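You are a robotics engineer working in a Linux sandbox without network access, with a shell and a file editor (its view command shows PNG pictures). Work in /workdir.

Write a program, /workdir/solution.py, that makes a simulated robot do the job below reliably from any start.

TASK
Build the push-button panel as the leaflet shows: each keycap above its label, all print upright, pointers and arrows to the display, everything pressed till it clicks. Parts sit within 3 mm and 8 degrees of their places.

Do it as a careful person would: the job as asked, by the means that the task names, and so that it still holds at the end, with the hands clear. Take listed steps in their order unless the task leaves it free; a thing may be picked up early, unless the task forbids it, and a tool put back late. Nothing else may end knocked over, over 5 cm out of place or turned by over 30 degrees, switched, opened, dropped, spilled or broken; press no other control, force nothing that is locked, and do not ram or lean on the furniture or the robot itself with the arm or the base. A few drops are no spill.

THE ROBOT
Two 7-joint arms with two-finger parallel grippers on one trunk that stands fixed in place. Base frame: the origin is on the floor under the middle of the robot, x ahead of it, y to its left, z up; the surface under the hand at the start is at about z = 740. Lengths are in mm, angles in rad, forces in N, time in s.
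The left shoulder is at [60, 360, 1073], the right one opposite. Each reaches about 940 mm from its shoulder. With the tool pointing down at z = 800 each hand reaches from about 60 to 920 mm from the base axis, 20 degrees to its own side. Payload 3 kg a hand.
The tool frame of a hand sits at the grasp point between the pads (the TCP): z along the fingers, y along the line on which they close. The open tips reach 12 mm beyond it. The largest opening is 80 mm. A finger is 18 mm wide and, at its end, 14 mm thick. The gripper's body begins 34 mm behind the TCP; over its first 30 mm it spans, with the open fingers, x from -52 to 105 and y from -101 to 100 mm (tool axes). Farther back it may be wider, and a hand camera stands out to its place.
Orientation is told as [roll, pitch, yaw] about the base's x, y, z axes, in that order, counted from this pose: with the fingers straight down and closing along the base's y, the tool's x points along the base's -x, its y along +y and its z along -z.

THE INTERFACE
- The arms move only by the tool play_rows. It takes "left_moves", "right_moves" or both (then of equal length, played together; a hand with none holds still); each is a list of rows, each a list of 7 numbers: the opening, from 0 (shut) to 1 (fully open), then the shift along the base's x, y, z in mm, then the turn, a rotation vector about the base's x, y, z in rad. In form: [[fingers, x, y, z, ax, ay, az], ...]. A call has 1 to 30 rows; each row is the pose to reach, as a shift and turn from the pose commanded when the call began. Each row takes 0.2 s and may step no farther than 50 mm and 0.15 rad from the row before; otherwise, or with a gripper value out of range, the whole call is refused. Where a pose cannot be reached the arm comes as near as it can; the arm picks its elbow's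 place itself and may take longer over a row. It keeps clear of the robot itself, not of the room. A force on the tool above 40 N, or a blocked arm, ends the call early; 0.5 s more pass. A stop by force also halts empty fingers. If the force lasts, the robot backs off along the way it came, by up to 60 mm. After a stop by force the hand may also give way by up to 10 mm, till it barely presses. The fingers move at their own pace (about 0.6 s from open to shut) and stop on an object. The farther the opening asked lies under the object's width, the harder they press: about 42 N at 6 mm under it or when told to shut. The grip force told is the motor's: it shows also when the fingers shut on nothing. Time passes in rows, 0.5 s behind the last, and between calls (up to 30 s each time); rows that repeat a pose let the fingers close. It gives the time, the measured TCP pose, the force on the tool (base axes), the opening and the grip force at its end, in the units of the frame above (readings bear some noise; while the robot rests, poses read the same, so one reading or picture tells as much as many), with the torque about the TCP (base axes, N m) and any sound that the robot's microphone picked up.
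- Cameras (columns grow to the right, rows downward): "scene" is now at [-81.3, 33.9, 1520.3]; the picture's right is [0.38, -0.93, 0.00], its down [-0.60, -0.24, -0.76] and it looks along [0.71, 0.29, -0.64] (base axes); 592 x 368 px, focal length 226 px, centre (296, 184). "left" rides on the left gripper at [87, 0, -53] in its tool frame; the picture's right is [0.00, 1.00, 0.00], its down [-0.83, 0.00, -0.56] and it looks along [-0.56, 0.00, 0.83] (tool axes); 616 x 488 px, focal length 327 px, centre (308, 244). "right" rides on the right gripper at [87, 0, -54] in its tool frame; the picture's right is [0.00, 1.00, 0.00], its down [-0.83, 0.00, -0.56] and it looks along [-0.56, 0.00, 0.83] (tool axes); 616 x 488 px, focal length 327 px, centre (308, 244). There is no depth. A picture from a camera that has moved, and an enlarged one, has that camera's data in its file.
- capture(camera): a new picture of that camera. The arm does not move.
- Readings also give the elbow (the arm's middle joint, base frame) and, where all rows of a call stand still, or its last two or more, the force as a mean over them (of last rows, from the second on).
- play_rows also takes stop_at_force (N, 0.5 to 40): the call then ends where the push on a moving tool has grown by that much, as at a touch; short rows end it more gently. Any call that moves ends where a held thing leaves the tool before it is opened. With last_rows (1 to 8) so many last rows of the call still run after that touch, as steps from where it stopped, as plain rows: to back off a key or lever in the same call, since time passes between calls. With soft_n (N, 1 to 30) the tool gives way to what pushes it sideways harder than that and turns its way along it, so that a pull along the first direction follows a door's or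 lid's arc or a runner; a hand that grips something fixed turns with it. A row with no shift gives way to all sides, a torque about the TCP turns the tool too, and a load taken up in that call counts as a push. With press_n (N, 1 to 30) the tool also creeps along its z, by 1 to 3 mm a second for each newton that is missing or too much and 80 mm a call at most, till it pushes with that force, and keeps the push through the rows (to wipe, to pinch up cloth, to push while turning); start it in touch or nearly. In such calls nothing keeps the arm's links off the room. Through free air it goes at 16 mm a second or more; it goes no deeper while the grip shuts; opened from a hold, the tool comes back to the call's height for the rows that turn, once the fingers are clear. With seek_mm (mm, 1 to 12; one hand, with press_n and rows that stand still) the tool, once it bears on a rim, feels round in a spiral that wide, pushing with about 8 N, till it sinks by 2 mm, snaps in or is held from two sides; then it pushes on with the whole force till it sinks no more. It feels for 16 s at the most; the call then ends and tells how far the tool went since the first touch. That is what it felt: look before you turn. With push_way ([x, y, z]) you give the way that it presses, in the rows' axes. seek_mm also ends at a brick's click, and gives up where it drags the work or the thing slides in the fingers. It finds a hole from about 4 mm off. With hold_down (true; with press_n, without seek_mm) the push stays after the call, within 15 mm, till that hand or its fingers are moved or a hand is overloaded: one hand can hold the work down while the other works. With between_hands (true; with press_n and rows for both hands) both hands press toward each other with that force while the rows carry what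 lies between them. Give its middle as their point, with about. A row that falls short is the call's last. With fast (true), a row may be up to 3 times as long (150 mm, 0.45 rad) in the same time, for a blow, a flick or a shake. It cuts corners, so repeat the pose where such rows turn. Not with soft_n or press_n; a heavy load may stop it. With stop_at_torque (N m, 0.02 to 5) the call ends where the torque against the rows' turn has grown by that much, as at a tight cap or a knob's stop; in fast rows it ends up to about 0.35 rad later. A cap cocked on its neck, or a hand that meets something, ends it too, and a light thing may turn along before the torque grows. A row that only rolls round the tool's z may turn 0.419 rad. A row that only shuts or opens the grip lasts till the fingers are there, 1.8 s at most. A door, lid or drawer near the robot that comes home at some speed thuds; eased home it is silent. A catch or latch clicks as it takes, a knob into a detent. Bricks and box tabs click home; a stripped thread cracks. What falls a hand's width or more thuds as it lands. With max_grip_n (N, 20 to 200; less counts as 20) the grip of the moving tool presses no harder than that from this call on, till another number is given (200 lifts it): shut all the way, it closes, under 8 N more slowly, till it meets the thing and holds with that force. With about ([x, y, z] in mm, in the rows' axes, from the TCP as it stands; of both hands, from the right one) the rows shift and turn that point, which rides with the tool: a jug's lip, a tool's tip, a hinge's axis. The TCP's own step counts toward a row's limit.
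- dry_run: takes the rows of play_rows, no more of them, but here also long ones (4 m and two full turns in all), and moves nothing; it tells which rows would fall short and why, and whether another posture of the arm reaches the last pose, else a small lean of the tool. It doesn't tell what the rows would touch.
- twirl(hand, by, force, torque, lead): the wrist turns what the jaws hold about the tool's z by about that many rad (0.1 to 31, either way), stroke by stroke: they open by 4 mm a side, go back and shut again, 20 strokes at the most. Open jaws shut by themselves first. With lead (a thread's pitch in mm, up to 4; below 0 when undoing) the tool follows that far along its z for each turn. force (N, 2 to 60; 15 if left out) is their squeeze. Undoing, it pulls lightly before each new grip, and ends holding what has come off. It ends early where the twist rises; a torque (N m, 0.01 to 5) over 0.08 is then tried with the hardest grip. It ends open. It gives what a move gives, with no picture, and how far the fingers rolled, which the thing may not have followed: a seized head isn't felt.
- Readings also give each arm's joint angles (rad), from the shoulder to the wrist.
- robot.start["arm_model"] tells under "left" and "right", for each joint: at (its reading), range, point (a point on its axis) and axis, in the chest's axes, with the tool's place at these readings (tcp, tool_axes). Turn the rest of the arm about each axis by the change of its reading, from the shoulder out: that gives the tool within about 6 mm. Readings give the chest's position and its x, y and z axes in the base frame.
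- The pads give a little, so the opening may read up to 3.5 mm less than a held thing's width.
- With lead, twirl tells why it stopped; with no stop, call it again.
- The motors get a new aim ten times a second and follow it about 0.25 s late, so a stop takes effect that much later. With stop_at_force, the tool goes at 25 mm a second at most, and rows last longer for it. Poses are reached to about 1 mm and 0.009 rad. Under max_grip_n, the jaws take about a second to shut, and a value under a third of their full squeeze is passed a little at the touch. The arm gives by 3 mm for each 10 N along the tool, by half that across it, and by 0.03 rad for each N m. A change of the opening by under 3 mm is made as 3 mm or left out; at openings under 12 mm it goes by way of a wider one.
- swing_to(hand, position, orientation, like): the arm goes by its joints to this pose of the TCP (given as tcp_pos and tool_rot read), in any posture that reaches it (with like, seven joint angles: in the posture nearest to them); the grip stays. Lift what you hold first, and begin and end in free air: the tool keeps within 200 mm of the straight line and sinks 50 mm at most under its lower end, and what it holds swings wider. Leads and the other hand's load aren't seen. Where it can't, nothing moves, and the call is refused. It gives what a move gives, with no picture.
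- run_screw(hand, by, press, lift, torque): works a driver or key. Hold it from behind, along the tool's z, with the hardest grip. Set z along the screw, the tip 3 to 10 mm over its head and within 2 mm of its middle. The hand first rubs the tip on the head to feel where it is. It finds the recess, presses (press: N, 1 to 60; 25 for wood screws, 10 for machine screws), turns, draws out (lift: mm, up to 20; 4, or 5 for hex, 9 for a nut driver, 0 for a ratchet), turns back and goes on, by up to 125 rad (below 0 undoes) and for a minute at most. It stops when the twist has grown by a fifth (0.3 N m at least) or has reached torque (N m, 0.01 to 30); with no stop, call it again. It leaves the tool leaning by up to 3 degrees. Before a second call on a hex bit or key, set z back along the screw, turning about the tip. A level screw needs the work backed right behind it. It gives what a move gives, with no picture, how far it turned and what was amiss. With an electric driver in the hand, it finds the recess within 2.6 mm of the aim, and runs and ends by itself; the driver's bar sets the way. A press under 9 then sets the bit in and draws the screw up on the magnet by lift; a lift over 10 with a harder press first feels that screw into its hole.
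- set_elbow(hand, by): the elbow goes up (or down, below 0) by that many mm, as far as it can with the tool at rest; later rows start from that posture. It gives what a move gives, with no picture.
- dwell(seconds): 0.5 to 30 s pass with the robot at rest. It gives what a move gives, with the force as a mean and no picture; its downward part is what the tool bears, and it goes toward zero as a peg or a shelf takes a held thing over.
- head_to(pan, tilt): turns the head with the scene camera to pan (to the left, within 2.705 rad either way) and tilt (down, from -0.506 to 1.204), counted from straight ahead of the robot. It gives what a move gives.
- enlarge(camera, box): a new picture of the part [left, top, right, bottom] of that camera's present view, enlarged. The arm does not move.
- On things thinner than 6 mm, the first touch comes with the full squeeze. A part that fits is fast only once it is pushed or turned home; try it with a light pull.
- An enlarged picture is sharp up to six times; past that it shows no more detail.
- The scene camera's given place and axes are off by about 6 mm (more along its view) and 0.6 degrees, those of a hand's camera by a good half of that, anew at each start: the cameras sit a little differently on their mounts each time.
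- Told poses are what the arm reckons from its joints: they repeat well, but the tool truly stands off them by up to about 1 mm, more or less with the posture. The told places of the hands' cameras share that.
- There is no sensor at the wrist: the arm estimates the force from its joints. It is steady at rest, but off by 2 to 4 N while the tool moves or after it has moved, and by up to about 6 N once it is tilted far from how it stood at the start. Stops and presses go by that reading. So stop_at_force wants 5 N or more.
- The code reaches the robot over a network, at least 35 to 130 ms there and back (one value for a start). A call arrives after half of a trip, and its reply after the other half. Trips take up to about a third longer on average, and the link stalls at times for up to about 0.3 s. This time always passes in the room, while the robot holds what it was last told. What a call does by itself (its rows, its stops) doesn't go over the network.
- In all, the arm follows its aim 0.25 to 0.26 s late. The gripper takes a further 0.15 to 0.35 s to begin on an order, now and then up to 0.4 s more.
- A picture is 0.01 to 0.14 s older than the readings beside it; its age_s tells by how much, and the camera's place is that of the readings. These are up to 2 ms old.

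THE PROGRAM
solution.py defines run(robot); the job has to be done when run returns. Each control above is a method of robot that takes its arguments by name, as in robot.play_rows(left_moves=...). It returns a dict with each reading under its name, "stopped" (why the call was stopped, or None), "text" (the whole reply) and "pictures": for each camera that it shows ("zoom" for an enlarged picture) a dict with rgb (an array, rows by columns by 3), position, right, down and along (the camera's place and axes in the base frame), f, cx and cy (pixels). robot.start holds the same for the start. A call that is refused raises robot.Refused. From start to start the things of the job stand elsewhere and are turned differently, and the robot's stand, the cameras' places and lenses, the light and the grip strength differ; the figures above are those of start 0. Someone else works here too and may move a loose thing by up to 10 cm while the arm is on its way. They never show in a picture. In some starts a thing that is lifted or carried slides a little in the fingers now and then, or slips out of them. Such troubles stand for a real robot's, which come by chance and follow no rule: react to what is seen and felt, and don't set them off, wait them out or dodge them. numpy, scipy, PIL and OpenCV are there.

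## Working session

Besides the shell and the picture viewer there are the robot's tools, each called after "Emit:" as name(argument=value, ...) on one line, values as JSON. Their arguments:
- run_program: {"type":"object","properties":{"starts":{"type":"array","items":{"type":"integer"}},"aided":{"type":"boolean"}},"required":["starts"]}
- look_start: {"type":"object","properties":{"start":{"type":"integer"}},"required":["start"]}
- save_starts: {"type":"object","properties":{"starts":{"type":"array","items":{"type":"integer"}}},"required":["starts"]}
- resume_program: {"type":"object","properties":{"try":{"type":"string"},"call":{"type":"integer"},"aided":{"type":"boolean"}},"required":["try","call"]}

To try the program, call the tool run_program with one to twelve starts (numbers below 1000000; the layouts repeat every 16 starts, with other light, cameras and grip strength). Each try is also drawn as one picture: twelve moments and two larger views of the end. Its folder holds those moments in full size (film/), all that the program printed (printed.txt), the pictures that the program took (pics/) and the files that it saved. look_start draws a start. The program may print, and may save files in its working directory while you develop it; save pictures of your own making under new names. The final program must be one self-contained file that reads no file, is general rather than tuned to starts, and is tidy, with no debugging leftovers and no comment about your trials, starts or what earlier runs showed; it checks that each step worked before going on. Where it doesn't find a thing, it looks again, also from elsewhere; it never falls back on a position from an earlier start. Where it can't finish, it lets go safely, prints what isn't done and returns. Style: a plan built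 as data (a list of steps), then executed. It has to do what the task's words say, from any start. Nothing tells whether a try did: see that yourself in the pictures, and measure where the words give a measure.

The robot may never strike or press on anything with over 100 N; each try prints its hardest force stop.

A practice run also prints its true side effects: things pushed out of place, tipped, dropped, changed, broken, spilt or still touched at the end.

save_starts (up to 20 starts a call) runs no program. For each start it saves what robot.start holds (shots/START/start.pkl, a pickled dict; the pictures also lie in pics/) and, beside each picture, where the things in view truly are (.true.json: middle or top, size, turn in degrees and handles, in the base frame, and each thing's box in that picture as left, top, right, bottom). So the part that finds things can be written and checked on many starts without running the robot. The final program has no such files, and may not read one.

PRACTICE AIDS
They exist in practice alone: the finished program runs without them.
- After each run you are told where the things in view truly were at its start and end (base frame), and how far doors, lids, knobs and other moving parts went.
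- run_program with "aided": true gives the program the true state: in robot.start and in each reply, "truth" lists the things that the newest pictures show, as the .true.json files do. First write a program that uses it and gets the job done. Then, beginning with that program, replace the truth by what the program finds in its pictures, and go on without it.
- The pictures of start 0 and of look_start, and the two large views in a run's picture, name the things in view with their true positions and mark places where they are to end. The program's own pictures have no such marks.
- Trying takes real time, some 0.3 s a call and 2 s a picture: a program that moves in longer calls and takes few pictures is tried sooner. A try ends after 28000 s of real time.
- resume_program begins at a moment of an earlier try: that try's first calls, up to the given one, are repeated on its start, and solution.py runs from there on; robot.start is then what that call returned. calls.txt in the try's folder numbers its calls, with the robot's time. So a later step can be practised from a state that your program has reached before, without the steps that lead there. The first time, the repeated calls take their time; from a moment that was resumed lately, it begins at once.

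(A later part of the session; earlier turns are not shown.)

View /workdir/pics/a.png

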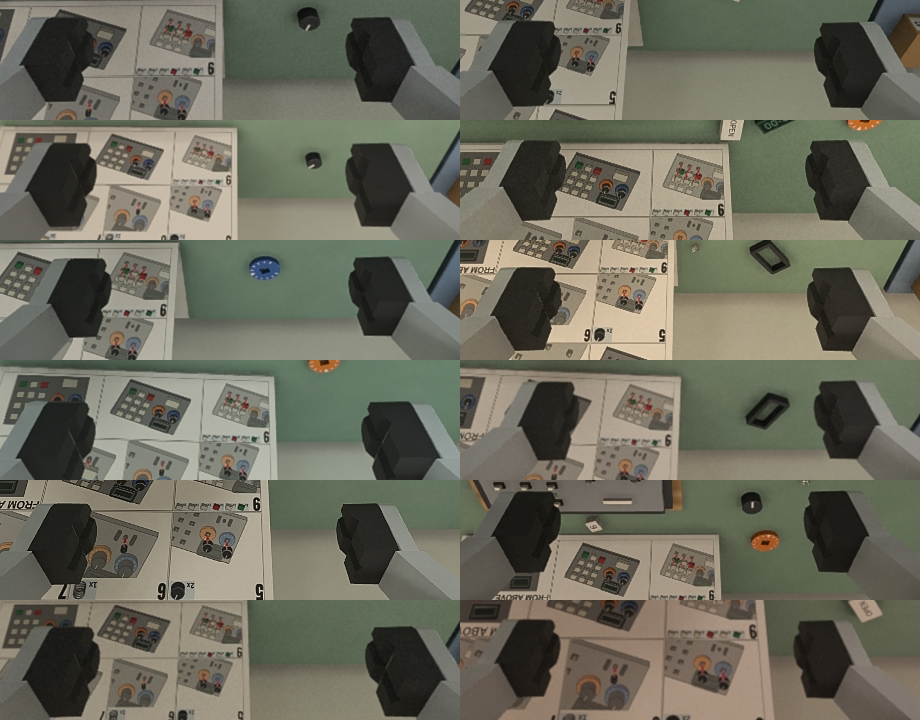

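```bash
mkdir -p /workdir/dev; cd /workdir; cat > dev/exp_base.py <<'EOF'
import numpy as np, pickle, cv2
from scipy.spatial.transform import Rotation as Rot
R0=np.diag([-1.,1,-1])
np.set_printoptions(precision=3,suppress=True,linewidth=200)
def rot(roll=0,pitch=0,yaw=0): return Rot.from_euler('xyz',[roll,pitch,yaw]).as_matrix()@R0
LOG=[]
class Arm:
    def __init__(s,robot,h):
        s.robot=robot; s.h=h; s.upd(robot.start); s.cp=s.p.copy(); s.cR=s.R.copy(); s.g=min(1,s.w/80)
    def upd(s,r):
        s.r=r; s.p=np.array(r[s.h+'_tcp_pos']); s.R=rot(*r[s.h+'_tool_rot']); s.w=r[s.h+'_gripper_width']; s.f=np.array(r[s.h+'_force']); s.q=np.array(r[s.h+'_joint angles'])
    def rows(s,p,R,g,step=45,hold=0):
        d=np.array(p)-s.cp; v=Rot.from_matrix(R@s.cR.T).as_rotvec()
        n=int(max(np.linalg.norm(d)/step,np.linalg.norm(v)/0.14))+1
        return [[g,*(d*(i+1)/n),*(v*(i+1)/n)] for i in range(n)]+[[g,*d,*v]]*hold
    def go(s,p=None,R=None,w=None,step=45,hold=0,**kw):
        p=s.cp if p is None else np.array(p,float); R=s.cR if R is None else R
        if w is not None: s.g=w/80
        rows=s.rows(p,R,s.g,step,hold)
        if len(rows)>30:
            v=Rot.from_matrix(R@s.cR.T).as_rotvec()
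            s.go((p+s.cp)/2,Rot.from_rotvec(v/2).as_matrix()@s.cR,step=step,**kw); return s.go(p,R,step=step,hold=hold,**kw)
        r=s.robot.play_rows(**{s.h+'_moves':[[float(x) for x in a] for a in rows]},**kw)
        s.upd(r)
        if r['stopped']: s.cp=s.p.copy(); s.cR=s.R.copy()
        else: s.cp=p.copy(); s.cR=R.copy()
        return r
    def err(s): return s.p-s.cp, Rot.from_matrix(s.R@s.cR.T).as_rotvec()*1000
    def snap(s,box=None,tag=''):
        r=s.robot.capture(camera=s.h) if box is None else s.robot.enlarge(camera=s.h,box=[int(b) for b in box])
        pic=list(r['pictures'].values())[0]
        LOG.append(dict(tag=tag,hand=s.h,p=s.p.copy(),R=s.R.copy(),q=s.q.copy(),w=s.w,pic=pic,truth=r.get('truth')))
        return pic
def proj(p,X):
    d=np.array(X)-p["position"]; z=d@p["along"]
    return np.stack([p["cx"]+p["f"]*(d@p["right"])/z, p["cy"]+p["f"]*(d@p["down"])/z],-1)
def extra(r):
    return ' | '.join(l for l in r['text'].split('\n') if not l.startswith(('left','right','chest','head','time')))
def save(): pickle.dump(LOG,open('log.pkl','wb'))
CAM=np.array([86.5,0,-53.6]); ALONG=np.array([-.563,0,.827])
def view(target,dist,pitch,yaw):
    R=rot(0,pitch,yaw); return np.array(target)-R@(CAM+ALONG*dist),R
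EOF
cat > dev/e1.py <<'EOF'
def run(robot):
    L=Arm(robot,'left'); Rr=Arm(robot,'right')
    Rr.go([450,-450,1050],rot())
    C=np.array([670,100,760.])
    for dist,pitch,yaw in [(260,0.6,0),(260,0.3,0),(220,0,0),(260,0.3,0.8),(260,0.3,-0.8),(260,0.3,-1.5),(260,0.3,-0.5),(260,0.3,0.5),(260,0.3,1.5),(260,0.3,0.5),(260,0.6,0)]:
        p,R=view(C,dist,pitch,yaw)
        r=L.go(p,R); pic=L.snap(tag='full')
        print(pitch,yaw,*L.err(),L.R.T@(pic['position']-L.p),L.R.T@pic['along'],extra(r))
    for j in range(3):
        for i in range(3):
            L.snap([90+i*145,120+j*80,90+i*145+154,120+j*80+122],tag='z4')
    L.go([620,100,860],rot())
    p0=L.cp.copy()
    for d in [(0.3,0,0),(0.6,0,0),(1,0,0),(2,0,0),(1.5,0,0),(1,0,0),(0,0,0),(0,0.3,0),(0,0.6,0),(0,1,0),(0,2,0),(0,1.5,0),(0,1,0),(0,0,0),(0,0,-1),(0,0,-10),(0,0,-20),(0,0,-30),(0,0,0),(0,0,-30)]:
        r=L.go(p0+d); print(d,L.p-p0,*L.err(),L.f,r['time'])
    for i in range(3):
        r=robot.dwell(seconds=1); L.upd(r); print('dwell',*L.err())
    for w in [80,50,30,20,10,0]:
        L.go(w=w,hold=3); print(w,L.w); L.snap([154,244,462,488],tag=f'w{w}')
    save()
EOF
cat dev/exp_base.py dev/e1.py > solution.py
```

```text
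(no output)
```

Emit:
run_program(starts=[0])

```text
start 0: the program ran to its end; ended at 57 s after 68 calls; force stops 0; side effects: none; picture: runs/005_start0/film.png
truly, at the start (base frame, mm): time dial ring middle [509.0, 228.0, 744.0], turned -154.0 degrees; power dial ring middle [404.0, 365.0, 744.0], turned -127.0 degrees; button spring middle [795.0, 181.0, 746.0], turned -156.0 degrees; seven keycap middle [675.0, -131.0, 746.0], turned 104.0 degrees; start keycap middle [709.0, -204.0, 746.0], turned -88.0 degrees; two keycap middle [548.0, -185.0, 746.0], turned 66.0 degrees; four keycap middle [772.0, -140.0, 746.0], turned 125.0 degrees; nine keycap middle [581.0, -252.0, 746.0], turned 178.0 degrees; zero keycap middle [469.0, -38.0, 746.0], turned -134.0 degrees; stop keycap middle [788.0, 132.0, 746.0], turned -174.0 degrees; one keycap middle [732.0, -92.0, 746.0], turned 145.0 degrees; six keycap middle [511.0, 7.0, 746.0], turned -81.0 degrees; three keycap middle [456.0, 45.0, 746.0], turned 7.0 degrees; eight keycap middle [553.0, -70.0, 746.0], turned -98.0 degrees; five keycap middle [627.0, -154.0, 746.0], turned 13.0 degrees; pointer knob middle [672.0, 319.0, 749.0], turned -5.0 degrees
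truly, at the end (base frame, mm): time dial ring middle [509.0, 228.0, 744.0], turned -154.0 degrees; power dial ring middle [404.0, 365.0, 744.0], turned -127.0 degrees; button spring middle [795.0, 181.0, 746.0], turned -156.0 degrees; seven keycap middle [675.0, -131.0, 746.0], turned 104.0 degrees; start keycap middle [709.0, -204.0, 746.0], turned -88.0 degrees; two keycap middle [548.0, -185.0, 746.0], turned 66.0 degrees; four keycap middle [772.0, -140.0, 746.0], turned 125.0 degrees; nine keycap middle [581.0, -252.0, 746.0], turned 178.0 degrees; zero keycap middle [469.0, -38.0, 746.0], turned -134.0 degrees; stop keycap middle [788.0, 132.0, 746.0], turned -174.0 degrees; one keycap middle [732.0, -92.0, 746.0], turned 145.0 degrees; six keycap middle [511.0, 7.0, 746.0], turned -81.0 degrees; three keycap middle [456.0, 45.0, 746.0], turned 7.0 degrees; eight keycap middle [553.0, -70.0, 746.0], turned -98.0 degrees; five keycap middle [627.0, -154.0, 746.0], turned 13.0 degrees; pointer knob middle [672.0, 319.0, 749.0], turned -5.0 degrees
0.826] 
0.3 0.5 [-9.361 15.156  5.694] [ 19.466 -39.507   3.548] [ 86.28    0.228 -53.6  ] [-0.564 -0.001  0.826] 
0.3 1.5 [-9.728 14.879  4.594] [37.78  -4.51   5.554] [ 85.832   0.158 -53.805] [-0.562 -0.004  0.827] 
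0.3 0.5 [-9.561 15.456  4.794] [ 16.549 -34.261   1.555] [ 86.289   0.567 -53.373] [-0.565 -0.002  0.825] 
0.6 0 [-9.923 15.3    5.364] [  0.1   -40.      4.999] [ 86.708   0.225 -53.398] [-0.564 -0.     0.826] 
(0.3, 0, 0) [-9.6 15.3  4.8] [-9.9 15.3  4.8] [ -1.98  -40.001   0.96 ] [ 0.  -0.7 -0.2] 28.2
(0.6, 0, 0) [-9.6 15.3  4.7] [-10.2  15.3   4.7] [ -1.98  -39.001   0.961] [ 0.2 -0.7 -0.2] 29.0
(1, 0, 0) [-8.6 15.6  4.6] [-9.6 15.6  4.6] [ -1.98  -39.001   0.961] [ 0.4 -0.3  0.7] 29.7
(2, 0, 0) [-7.5 14.9  4.6] [-9.5 14.9  4.6] [ -1.98  -39.001   0.961] [ 0.  -0.9  1.4] 30.5
(1.5, 0, 0) [-7.4 14.9  4.7] [-8.9 14.9  4.7] [ -1.98  -39.001   0.961] [-0.1 -0.8  1.5] 31.2
(1, 0, 0) [-8.6 14.9  4.6] [-9.6 14.9  4.6] [ -1.98  -39.001   0.961] [-0.2 -0.8  2. ] 32.0
(0, 0, 0) [-9.5 15.2  4.5] [-9.5 15.2  4.5] [ -1.98  -40.001   0.96 ] [ 0.  -1.4  1. ] 32.7
(0, 0.3, 0) [-9.4 15.3  4.5] [-9.4 15.   4.5] [ -1.98  -39.001   0.961] [-0.1 -1.2  0.9] 33.5
(0, 0.6, 0) [-9.4 15.3  4.5] [-9.4 14.7  4.5] [ -1.98  -39.001   0.961] [-0.3 -1.2  1. ] 34.2
(0, 1, 0) [-10.1  16.3   4.8] [-10.1  15.3   4.8] [ -1.98  -39.001   0.961] [-0.5 -0.8  1.6] 35.0
(0, 2, 0) [-9.5 17.5  4.7] [-9.5 15.5  4.7] [ -1.98  -39.001   0.961] [-0.2 -0.5  1.9] 35.7
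(0, 1.5, 0) [-9.5 17.4  4.8] [-9.5 15.9  4.8] [ -1.98  -39.001   0.961] [-0.3 -0.6  1.9] 36.5
(0, 1, 0) [-8.9 16.6  4.7] [-8.9 15.6  4.7] [ -1.98  -39.001   0.961] [ 0.8 -0.2  1.6] 37.2
(0, 0, 0) [-9.7 15.1  4.8] [-9.7 15.1  4.8] [ -1.98  -39.001   0.961] [ 0.1 -0.4  0.8] 38.0
(0, 0, -1) [-9.6 15.1  3.5] [-9.6 15.1  4.5] [ -1.98  -39.001   0.961] [ 0.4 -0.6  0.8] 38.7
(0, 0, -10) [-9.4 15.  -4.6] [-9.4 15.   5.4] [ -1.98  -40.001   0.96 ] [0.1 0.2 2.1] 39.5
(0, 0, -20) [ -9.9  14.9 -14.7] [-9.9 14.9  5.3] [ -1.98  -39.001   0.961] [ 0.1 -0.7  2.5] 40.2
(0, 0, -30) [ -9.6  15.1 -24.8] [-9.6 15.1  5.2] [ -1.98  -40.001   0.96 ] [-0.1  0.   1.8] 41.0
(0, 0, 0) [-9.6 15.1  5.5] [-9.6 15.1  5.5] [ -1.98  -40.001   0.96 ] [-0.4 -1.4  1.7] 41.9
(0, 0, -30) [ -9.6  15.6 -25.1] [-9.6 15.6  4.9] [ -1.98  -39.001   0.961] [-0.1  0.2  3.3] 42.6
dwell [-9.7 15.7  5.1] [ -1.98  -39.001   0.961]
dwell [-9.7 15.7  5. ] [ -1.98  -39.001   0.961]
dwell [-9.7 15.7  5. ] [ -1.98  -39.001   0.961]
80 80.0
50 50.0
30 30.0
20 20.0
10 10.0
0 0.0
```

```bash
cd /workdir; head -12 runs/005_start0/printed.txt; ls runs/005_start0; head -8 runs/005_start0/calls.txt
```

```text
0.6 0 [-9.123 14.8    5.364] [ -1.632 -42.002   3.094] [ 86.547   0.583 -53.488] [-0.562  0.001  0.827] 
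0.3 0 [-9.697 15.3    4.394] [ -1.884 -37.002   2.555] [ 86.671   0.432 -53.819] [-0.564  0.     0.826] 
0 0 [-9.74 14.8   4.86] [  0.038 -38.      2.   ] [ 86.924   0.378 -53.641] [-0.565  0.     0.825] 
0.3 0.8 [-9.479 15.417  4.494] [ 30.114 -29.277  -1.   ] [ 86.377  -0.042 -54.05 ] [-0.563 -0.001  0.827] 
0.3 -0.8 [-8.979 14.883  5.194] [-32.206 -27.112  -4.173] [ 86.628   0.092 -53.571] [-0.562  0.001  0.827] 
0.3 -1.5 [-9.328 15.121  5.094] [-37.911  -2.593  -4.999] [ 86.982  -0.087 -53.496] [-0.562  0.002  0.827] 
0.3 -0.5 [-9.261 14.944  5.394] [-19.387 -39.545   0.451] [ 86.928   0.3   -53.74 ] [-0.563 -0.001  0.826] 
0.3 0.5 [-9.361 15.156  5.694] [ 19.466 -39.507   3.548] [ 86.28    0.228 -53.6  ] [-0.564 -0.001  0.826] 
0.3 1.5 [-9.728 14.879  4.594] [37.78  -4.51   5.554] [ 85.832   0.158 -53.805] [-0.562 -0.004  0.827] 
0.3 0.5 [-9.561 15.456  4.794] [ 16.549 -34.261   1.555] [ 86.289   0.567 -53.373] [-0.565 -0.002  0.825] 
0.6 0 [-9.923 15.3    5.364] [  0.1   -40.      4.999] [ 86.708   0.225 -53.398] [-0.564 -0.     0.826] 
(0.3, 0, 0) [-9.6 15.3  4.8] [-9.9 15.3  4.8] [ -1.98  -40.001   0.96 ] [ 0.  -0.7 -0.2] 28.2
calls.txt
film
film.png
log.pkl
pics
printed.txt
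solution.py
1 2.1 s play_rows
2 4.6 s play_rows
3 4.6 s capture
4 6.1 s play_rows
5 6.1 s capture
6 7.3 s play_rows
7 7.3 s capture
8 9.3 s play_rows
```

View /workdir/runs/005_start0/film.png

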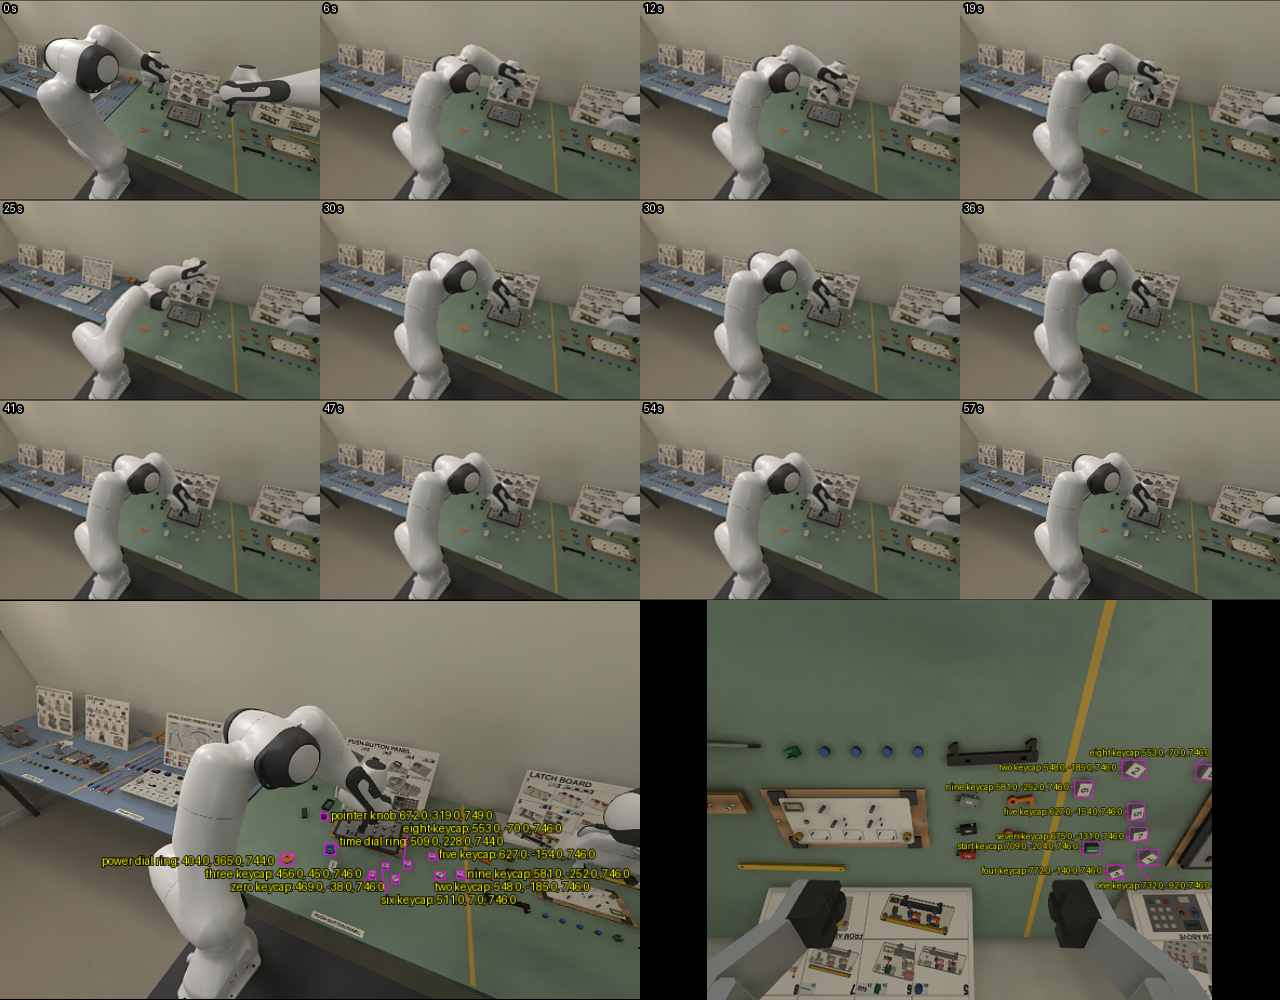

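```bash
cd /workdir; cat > /tmp/c.py <<'EOF'
import pickle, numpy as np, cv2
L=pickle.load(open('runs/005_start0/log.pkl','rb'))
f=[l['pic']['rgb'] for l in L if l['tag']=='full']
cv2.imwrite('pics/a.png',np.vstack([np.hstack(f[0:2]),np.hstack(f[2:4])])[:,:,::-1])
f=[l['pic']['rgb'] for l in L if l['tag'].startswith('w')]
print([x.shape for x in f])
cv2.imwrite('pics/b.png',np.vstack([np.hstack([f[0],f[2]]),np.hstack([f[3],f[5]])])[:,:,::-1])
EOF
python3 /tmp/c.py
```

```text
[(488, 616, 3), (488, 616, 3), (488, 616, 3), (488, 616, 3), (488, 616, 3), (488, 616, 3)]
```

View /workdir/pics/a.png

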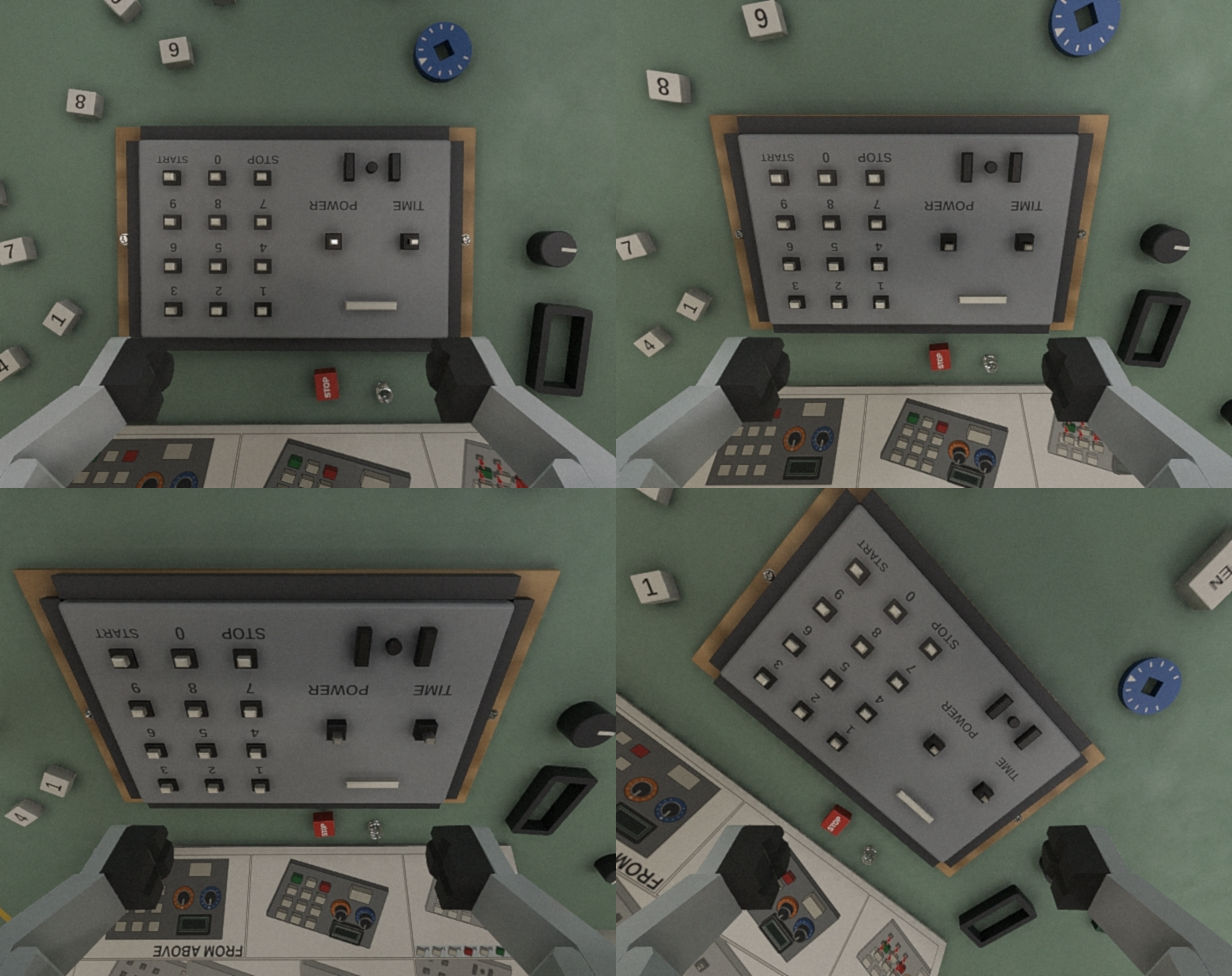

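View /workdir/pics/b.png

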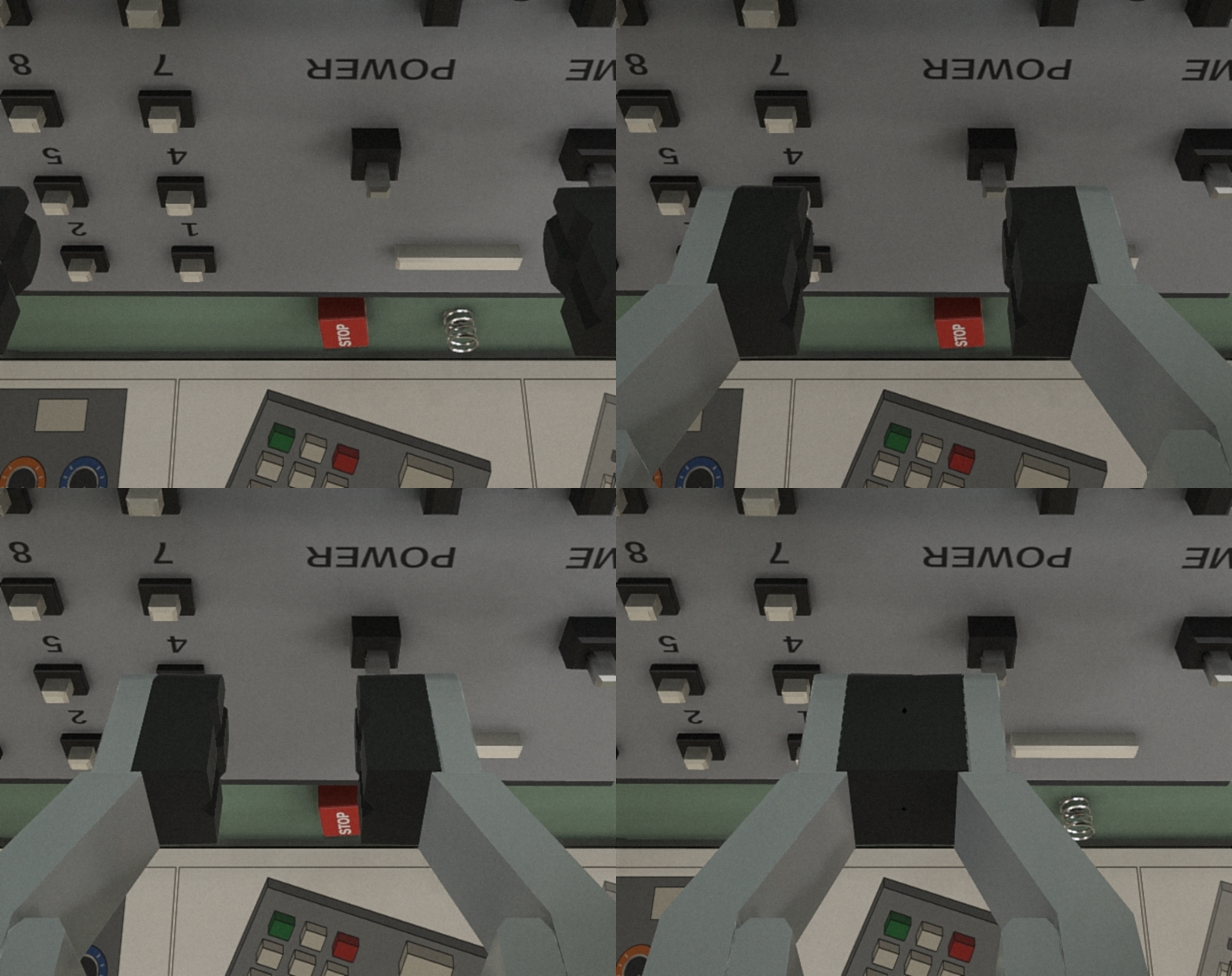

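```bash
cd /workdir; cat > /tmp/c.py <<'EOF'
import pickle, numpy as np, cv2
L=pickle.load(open('runs/005_start0/log.pkl','rb'))
Z=[l['pic'] for l in L if l['tag']=='z4']
out=np.zeros((488*4,616*4,3),np.uint8)
for p in Z:
    print(p['f'],p['cx'],p['cy'],p['rgb'].shape)
    x=int(round(308*4-p['cx'])); y=int(round(244*4-p['cy']))
    out[y:y+488,x:x+616]=p['rgb']
cv2.imwrite('pics/a.png',out[480:1500,420:1950,::-1])
print(L[10]['pic']['position'],L[10]['pic']['along'])
EOF
python3 /tmp/c.py
```

```text
1306.2 872.0 496.0 (488, 616, 3)
1306.2 292.0 496.0 (488, 616, 3)
1306.2 -288.0 496.0 (488, 616, 3)
1306.2 872.0 176.0 (488, 616, 3)
1306.2 292.0 176.0 (488, 616, 3)
1306.2 -288.0 176.0 (488, 616, 3)
1306.2 872.0 -144.0 (488, 616, 3)
1306.2 292.0 -144.0 (488, 616, 3)
1306.2 -288.0 -144.0 (488, 616, 3)
[ 656.7  115.3 1023.7] [ 3.880e-02 -2.000e-04 -9.992e-01]
```

View /workdir/pics/a.png

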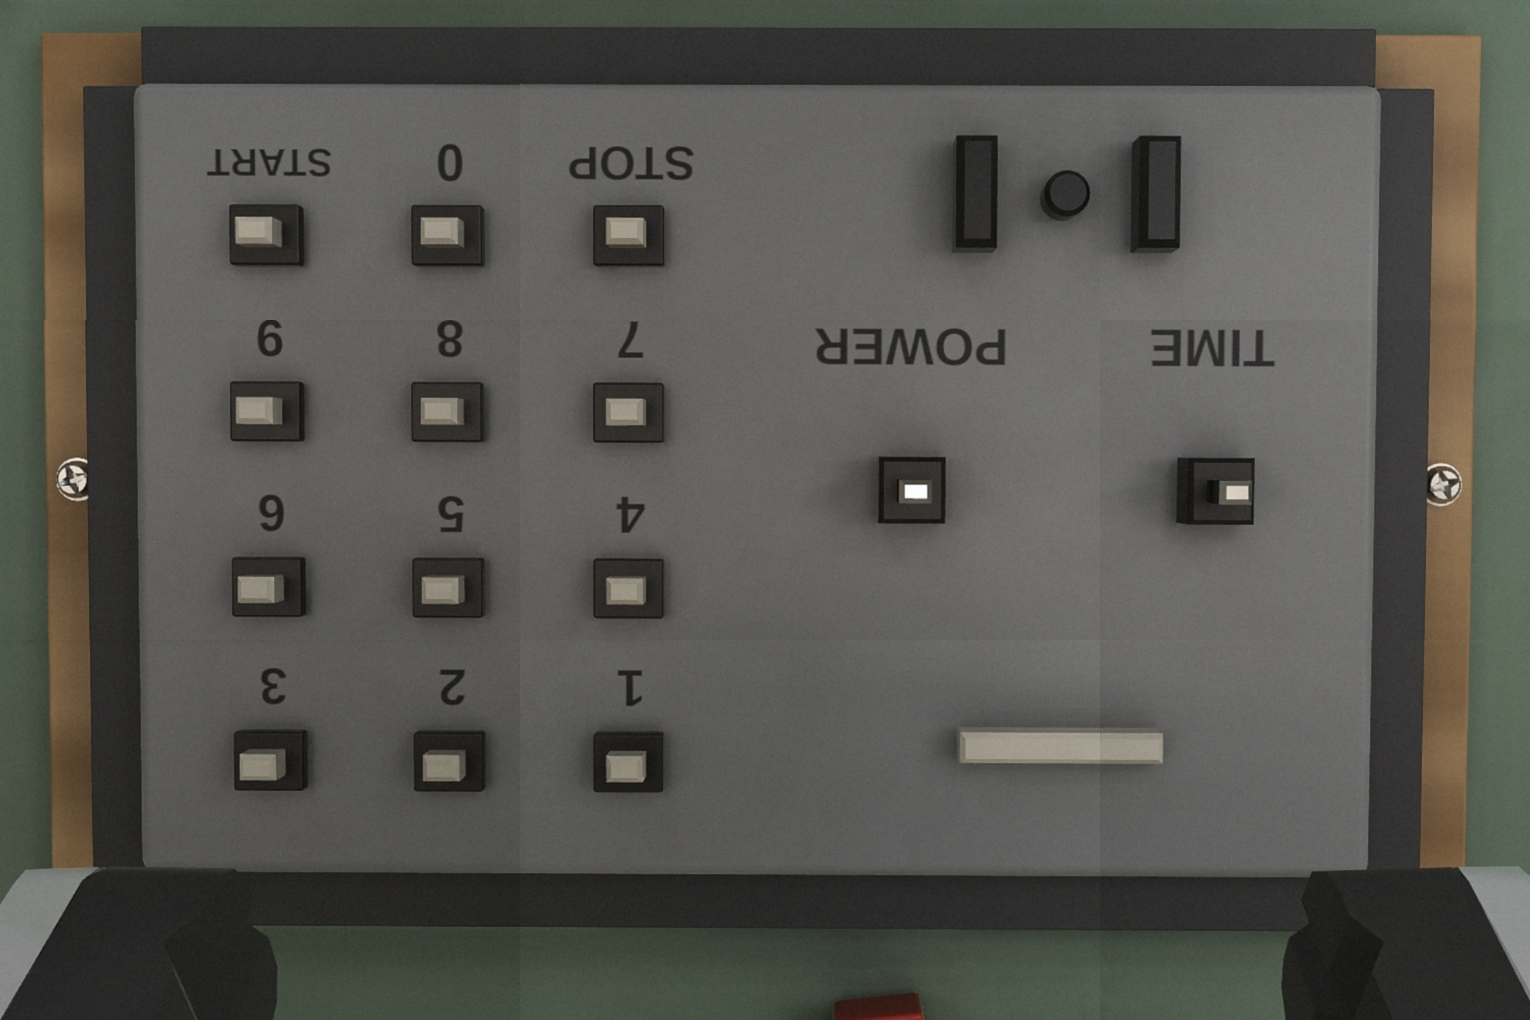

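```bash
cd /workdir; cat > dev/ba1.py <<'EOF'
import pickle, numpy as np, cv2
from scipy.spatial.transform import Rotation as Rot
from scipy.optimize import least_squares
np.set_printoptions(precision=3,suppress=True,linewidth=200)
L=pickle.load(open('runs/005_start0/log.pkl','rb'))
Z=[l['pic'] for l in L if l['tag']=='z4']
out=np.zeros((488*4,616*4,3),np.uint8)
for p in Z:
    x=int(round(308*4-p['cx'])); y=int(round(244*4-p['cy'])); out[y:y+488,x:x+616]=p['rgb']
mos=dict(Z[0]); mos.update(rgb=out,cx=308*4.,cy=244*4.)
views=[l for l in L if l['tag']=='full']+[dict(L[12],pic=mos)]
def ortho(R):
    u,s,vt=np.linalg.svd(R); return u@vt
def campose(v,mode):
    p=v['pic']
    if mode=='cam': return np.array(p['position']),ortho(np.stack([p['right'],p['down'],p['along']],1))
    a=np.array([-.563,0,.8265]); a/=np.linalg.norm(a); r=np.array([0,1.,0]); M=np.stack([r,np.cross(a,r),a],1)
    return v['p']+v['R']@np.array([86.5,0,-53.6]), v['R']@M
def corr(c,R,m): return c+R@m[:3], R@Rot.from_rotvec(m[3:6]).as_matrix()
def proj(v,c,R,X,off=-0.5,k=0):
    d=(X-c)@R; p=v['pic']; n=d[...,:2]/d[...,2:]; n=n*(1+k*(n**2).sum(-1,keepdims=True)); return n*p['f']+[p['cx']+off,p['cy']+off]
def back(v,c,R,uv,z):
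    p=v['pic']; d=R@np.array([(uv[0]+.5-p['cx'])/p['f'],(uv[1]+.5-p['cy'])/p['f'],1]); return c+d*(z-c[2])/d[2]
px={'START':(269,163),'0':(450,163),'STOP':(631,163),'9':(270,339),'8':(450,339),'7':(631,339),'6':(271,513),'5':(451,514),'4':(631,514),'3':(273,686),'2':(452,687),'1':(631,688),'POWER':(911,346),'TIME':(1213,348)}
names=list(px); 
def patch(v,c,R,X,hw,res=0.15):
    g=np.stack(np.meshgrid(np.arange(-hw[1],hw[1]+1e-6,res),np.arange(-hw[0],hw[0]+1e-6,res)),-1)
    P=np.stack([X[0]-g[...,1],X[1]-g[...,0],np.full(g.shape[:2],X[2])],-1)
    uv=proj(v,c,R,P).astype(np.float32)
    return cv2.remap(cv2.cvtColor(v['pic']['rgb'],cv2.COLOR_RGB2GRAY).astype(np.float32),uv[...,0],uv[...,1],cv2.INTER_CUBIC)
m=np.zeros(6); z0=762.; 
for it,S in enumerate([9,3,1.5,1.5]):
    c,R=corr(*campose(views[-1],'cam'),m)
    X=np.array([back(views[-1],c,R,np.array(px[n])+[420,480],z0) for n in names])
    obs=[]
    for j,n in enumerate(names):
        hw=np.array([5.1,{1:5.1,4:14.1,5:19.5}[len(n)]]); T=cv2.GaussianBlur(patch(views[-1],c,R,X[j],hw),(0,0),2)
        for i,v in enumerate(views):
            if it==0 and len(n)==1: continue
            ci,Ri=corr(*campose(v,'cam'),m)
            I=patch(v,ci,Ri,X[j],hw+S); s=cv2.matchTemplate(I,T,cv2.TM_CCOEFF_NORMED); _,mx,_,(a,b)=cv2.minMaxLoc(s)
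            if mx<0.8 or not(0<a<s.shape[1]-1 and 0<b<s.shape[0]-1): continue
            da=.5*(s[b,a-1]-s[b,a+1])/(s[b,a-1]-2*mx+s[b,a+1]); db=.5*(s[b-1,a]-s[b+1,a])/(s[b-1,a]-2*mx+s[b+1,a])
            Y=X[j]+[-((b+db)*.15-S),-((a+da)*.15-S),0]
            obs.append((i,j,proj(v,ci,Ri,Y)))
    for mode in ['tcp','cam']:
        def res(x):
            P=np.c_[x[7:].reshape(-1,2),np.full(len(names),x[6])]
            C=[corr(*campose(v,mode),x[:6]) for v in views]
            return np.concatenate([(proj(views[i],*C[i],P[j])-uv)*326.6/views[i]['pic']['f'] for i,j,uv in obs]+[x[:3]*.01])
        r=least_squares(res,np.r_[m,z0,X[:,:2].ravel()],loss='soft_l1')
        print(it,mode,len(obs),r.x[:3],r.x[3:6]*1000,r.x[6],np.sqrt(np.mean(r.fun**2)))
    m=r.x[:6]; z0=r.x[6]
x0=r.x
nv=len(views)
for usek in [0,1]:
    def res2(x):
        P=np.c_[x[7:7+28].reshape(-1,2),np.full(len(names),x[6])]; d=x[35:35+6*nv].reshape(-1,6)
        C=[corr(*corr(*campose(v,'cam'),x[:6]),d[i]) for i,v in enumerate(views)]
        return np.concatenate([(proj(views[i],*C[i],P[j],k=x[-1]*usek)-uv)*326.6/views[i]['pic']['f']/.1 for i,j,uv in obs]+[(d/[.4,.4,.4,.0015,.0015,.0015]).ravel(),x[-1:]])
    r=least_squares(res2,np.r_[x0,np.zeros(6*nv+1)],loss='soft_l1')
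    print(r.x[:3],r.x[3:6]*1000,r.x[6],'rms px',np.sqrt(np.mean(r.fun[:2*len(obs)]**2))*.1,'k',r.x[-1])
    if not usek: xs=r.x
d=xs[35:35+6*nv].reshape(-1,6); print(d*[1,1,1,1000,1000,1000])
P=xs[7:35].reshape(-1,2)
for n,p in zip(names,P): print(n,p)
pickle.dump(dict(views=[dict(pic=v['pic'],pose=corr(*corr(*campose(v,'cam'),xs[:6]),d[i])) for i,v in enumerate(views)],z=xs[6],labels=dict(zip(names,P)),m=xs[:6]),open('dev/ba1.pkl','wb'))
EOF
python3 dev/ba1.py
```

```text
0 tcp 48 [4.288 1.985 3.17 ] [ 4.668 -8.18  13.418] 760.0605128780626 0.18956871560079694
0 cam 48 [4.158 3.053 6.656] [ 7.219 -6.907  9.43 ] 761.03847936561 0.1537094682676512
1 tcp 168 [4.219 1.95  3.301] [ 4.834 -7.938 14.704] 759.866273799547 0.17393272206060248
1 cam 168 [4.246 3.044 5.51 ] [ 7.137 -7.255 13.86 ] 760.8172707508309 0.17220310883475498
2 tcp 168 [4.227 1.952 3.333] [ 4.845 -7.974 14.685] 759.8670680321368 0.17400175907809534
2 cam 168 [4.254 3.046 5.543] [ 7.147 -7.293 13.843] 760.8179711110608 0.17187113961526104
3 tcp 168 [4.226 1.949 3.338] [ 4.832 -7.969 14.684] 759.8669394236514 0.17387453868236732
3 cam 168 [4.253 3.043 5.548] [ 7.134 -7.288 13.842] 760.8178345922366 0.17175800427073698
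[3.297 2.431 5.989] [ 6.025 -3.214  1.581] 760.8153132744574 rms px 0.030759978490825447 k 0.0
[3.239 2.552 5.624] [ 6.375 -2.843  0.987] 760.7716262281169 rms px 0.030073674427182263 k 0.005984911614392775
[[-0.21   0.026 -0.105  0.009 -0.656  0.577]
 [-0.058 -0.062  0.323  0.211 -0.074  0.103]
 [ 0.142  0.157  0.002  0.852  0.088 -0.58 ]
 [ 0.129 -0.134  0.332 -0.054  1.319  0.749]
 [ 0.006 -0.03  -0.076 -0.145 -0.446 -0.102]
 [-0.025 -0.059 -0.068 -1.119 -1.542  0.204]
 [-0.016 -0.108  0.21   0.008  0.148 -0.96 ]
 [-0.048 -0.031  0.079  0.089  0.367 -0.289]
 [ 0.124  0.077 -0.139 -0.481  0.755  0.017]
 [-0.064 -0.008 -0.151  0.005  0.706 -0.574]
 [-0.03  -0.015 -0.103 -0.011 -0.233  0.665]
 [ 0.045  0.212 -0.171  0.533 -0.515  0.132]]
START [602.941  11.4  ]
0 [602.945  46.828]
STOP [602.978  82.277]
9 [637.367  11.373]
8 [637.349  46.761]
7 [637.315  82.236]
6 [671.605  11.16 ]
5 [671.738  46.701]
4 [671.664  82.137]
3 [705.984  11.099]
2 [706.1    46.584]
1 [706.21   82.081]
POWER [638.591 137.168]
TIME [638.933 196.31 ]
```

```bash
cd /workdir; python3 - <<'EOF'
import re
s=open('dev/exp_base.py').read()
s=s.replace("""        if r['stopped']: s.cp=s.p.copy(); s.cR=s.R.copy()
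""","""        if r['stopped'] or np.linalg.norm(s.p-p)>2.5:
            s.cp=s.p.copy(); s.cR=s.R.copy(); note('SHORT',s.h,p,s.p,r['stopped'],extra(r))
""")
s=s.replace("""l.startswith(('left','right','chest','head','time'))""","""l.startswith(('left_','right_','chest','head','time','left joints','right joints'))""")
s+='''
def note(*a):
    with open('notes.txt','a') as f: print(*a,file=f)
def zoom(A,X,half,tag):
    pic=A.last if hasattr(A,'last') else None
    c=A.p+A.R@CAM; a=A.R@ALONG; r=A.R@np.array([0,1.,0]); p=dict(position=c,along=a,right=r,down=np.cross(a,r),f=326.6,cx=308,cy=244)
    u,v=proj(p,X); h=max(half*326.6/((np.array(X)-c)@a),41); w=h*616/488
    u=np.clip(u,w,616-w); v=np.clip(v,h,488-h)
    return A.snap([u-w,v-h,u+w,v+h],tag)
def over(X,height,ang,yaw):
    R=rot(0,0,yaw); back=(height+53.6)*np.tan(ang)-86.5
    return np.array(X)+[0,0,height]+R@np.array([back,0,0]),R
'''
open('dev/exp_base.py','w').write(s)
EOF
cat > dev/e2.py <<'EOF'
def run(robot):
    L=Arm(robot,'left'); Rr=Arm(robot,'right')
    park={'left':[400,480,1000],'right':[400,-480,1000]}
    Rr.go(park['right'],rot())
    C=np.array([660,110,760.])
    parts={'left':dict(ring=[509,228,744],ring2=[404,365,744],knob=[672,319,749],display=[660,410,745],bezel=[755,318,745],open=[442,197,746],three=[456,45,746]),
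           'right':dict(seven=[675,-131,746],start=[709,-204,746],two=[548,-185,746],four=[772,-140,746],nine=[581,-252,746],zero=[469,-38,746],one=[732,-92,746],six=[511,7,746],three=[456,45,746],eight=[553,-70,746],five=[627,-154,746])}
    for A in (L,Rr):
        A.go([520,100,950],rot())
        for dx,dy,z,yaw in [(-60,0,960,0),(-60,80,900,0),(-60,-80,900,0),(0,0,860,0),(-30,-40,830,0),(0,0,900,.8),(0,60,900,1.57),(0,-20,900,1.57),(-20,30,850,1.57),(0,0,900,0),(0,0,900,-.8),(0,-60,900,-1.57),(0,20,900,-1.57),(-20,-30,850,-1.57),(-60,0,900,0)]:
            r=A.go([C[0]+dx,C[1]+dy,z],rot(0,0,yaw)); A.snap(tag='full'); note(A.h,dx,dy,z,yaw,A.q,*A.err(),r.get(A.h+" joints allow a turn about the tool's z of"))
        A.go([670,120,790],rot(),w=0,hold=3)
        for k in range(2):
            r=A.go([690,150,765],stop_at_force=6,step=3); note('touch',A.p,A.f,r['text'].split('\n')[-1])
            r=robot.dwell(seconds=.5); A.upd(r); note('after',A.p,A.f)
            A.go([690,150,780])
        A.go([600,110,900],w=80)
        if A is L:
            for n,X in dict(stop=[788,132,746],spring=[795,181,746]).items():
                for h,ang in [(150,.3),(100,.6)]:
                    p,R=over(X,h,ang,0); p[0]=min(p[0],740); A.go(p,R); zoom(A,X,25,n)
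            A.go([600,110,900])
        for n,X in parts[A.h].items():
            for h,ang,yaw in ([(110,.2,0),(90,.7,0),(90,.7,1.4),(90,.7,-1.4)] if (A is L or n in('nine','six')) else [(110,.2,0)]):
                if n=='bezel' and yaw: continue
                p,R=over(X,h,ang,yaw); A.go(p,R); zoom(A,X,25 if A is Rr or n in('three','knob') else 48,n)
        A.go(park[A.h],rot())
    robot.head_to(pan=0.1,tilt=0.7)
    r=robot.capture(camera='scene'); LOG.append(dict(tag='scene',pic=r['pictures']['scene']))
    r=robot.enlarge(camera='scene',box=[216,100,376,200]); LOG.append(dict(tag='scene',pic=r['pictures']['zoom']))
    save()
EOF
cat dev/exp_base.py dev/e2.py > solution.py
```

```text
(no output)
```

Emit:
run_program(starts=[0])

```text
start 0: the program ran to its end; ended at 197 s after 179 calls; force stops 3, the hardest at 42 N; side effects: none; picture: runs/006_start0/film.png
truly, at the start (base frame, mm): time dial ring middle [509.0, 228.0, 744.0], turned -154.0 degrees; power dial ring middle [404.0, 365.0, 744.0], turned -127.0 degrees; button spring middle [795.0, 181.0, 746.0], turned -156.0 degrees; seven keycap middle [675.0, -131.0, 746.0], turned 104.0 degrees; start keycap middle [709.0, -204.0, 746.0], turned -88.0 degrees; two keycap middle [548.0, -185.0, 746.0], turned 66.0 degrees; four keycap middle [772.0, -140.0, 746.0], turned 125.0 degrees; nine keycap middle [581.0, -252.0, 746.0], turned 178.0 degrees; zero keycap middle [469.0, -38.0, 746.0], turned -134.0 degrees; stop keycap middle [788.0, 132.0, 746.0], turned -174.0 degrees; one keycap middle [732.0, -92.0, 746.0], turned 145.0 degrees; six keycap middle [511.0, 7.0, 746.0], turned -81.0 degrees; three keycap middle [456.0, 45.0, 746.0], turned 7.0 degrees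; eight keycap middle [553.0, -70.0, 746.0], turned -98.0 degrees; five keycap middle [627.0, -154.0, 746.0], turned 13.0 degrees; pointer knob middle [672.0, 319.0, 749.0], turned -5.0 degrees
truly, at the end (base frame, mm): time dial ring middle [509.0, 228.0, 744.0], turned -154.0 degrees; power dial ring middle [404.0, 365.0, 744.0], turned -127.0 degrees; button spring middle [795.0, 181.0, 746.0], turned -156.0 degrees; seven keycap middle [675.0, -131.0, 746.0], turned 104.0 degrees; start keycap middle [709.0, -204.0, 746.0], turned -88.0 degrees; two keycap middle [548.0, -185.0, 746.0], turned 66.0 degrees; four keycap middle [772.0, -140.0, 746.0], turned 125.0 degrees; nine keycap middle [581.0, -252.0, 746.0], turned 178.0 degrees; zero keycap middle [469.0, -38.0, 746.0], turned -134.0 degrees; stop keycap middle [788.0, 132.0, 746.0], turned -174.0 degrees; one keycap middle [732.0, -92.0, 746.0], turned 145.0 degrees; six keycap middle [511.0, 7.0, 746.0], turned -81.0 degrees; eight keycap middle [553.0, -70.0, 746.0], turned -98.0 degrees; five keycap middle [627.0, -154.0, 746.0], turned 13.0 degrees; pointer knob middle [672.0, 319.0, 749.0], turned -5.0 degrees; pointer knob middle [857.0, 443.0, 749.0], turned -104.0 degrees
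```

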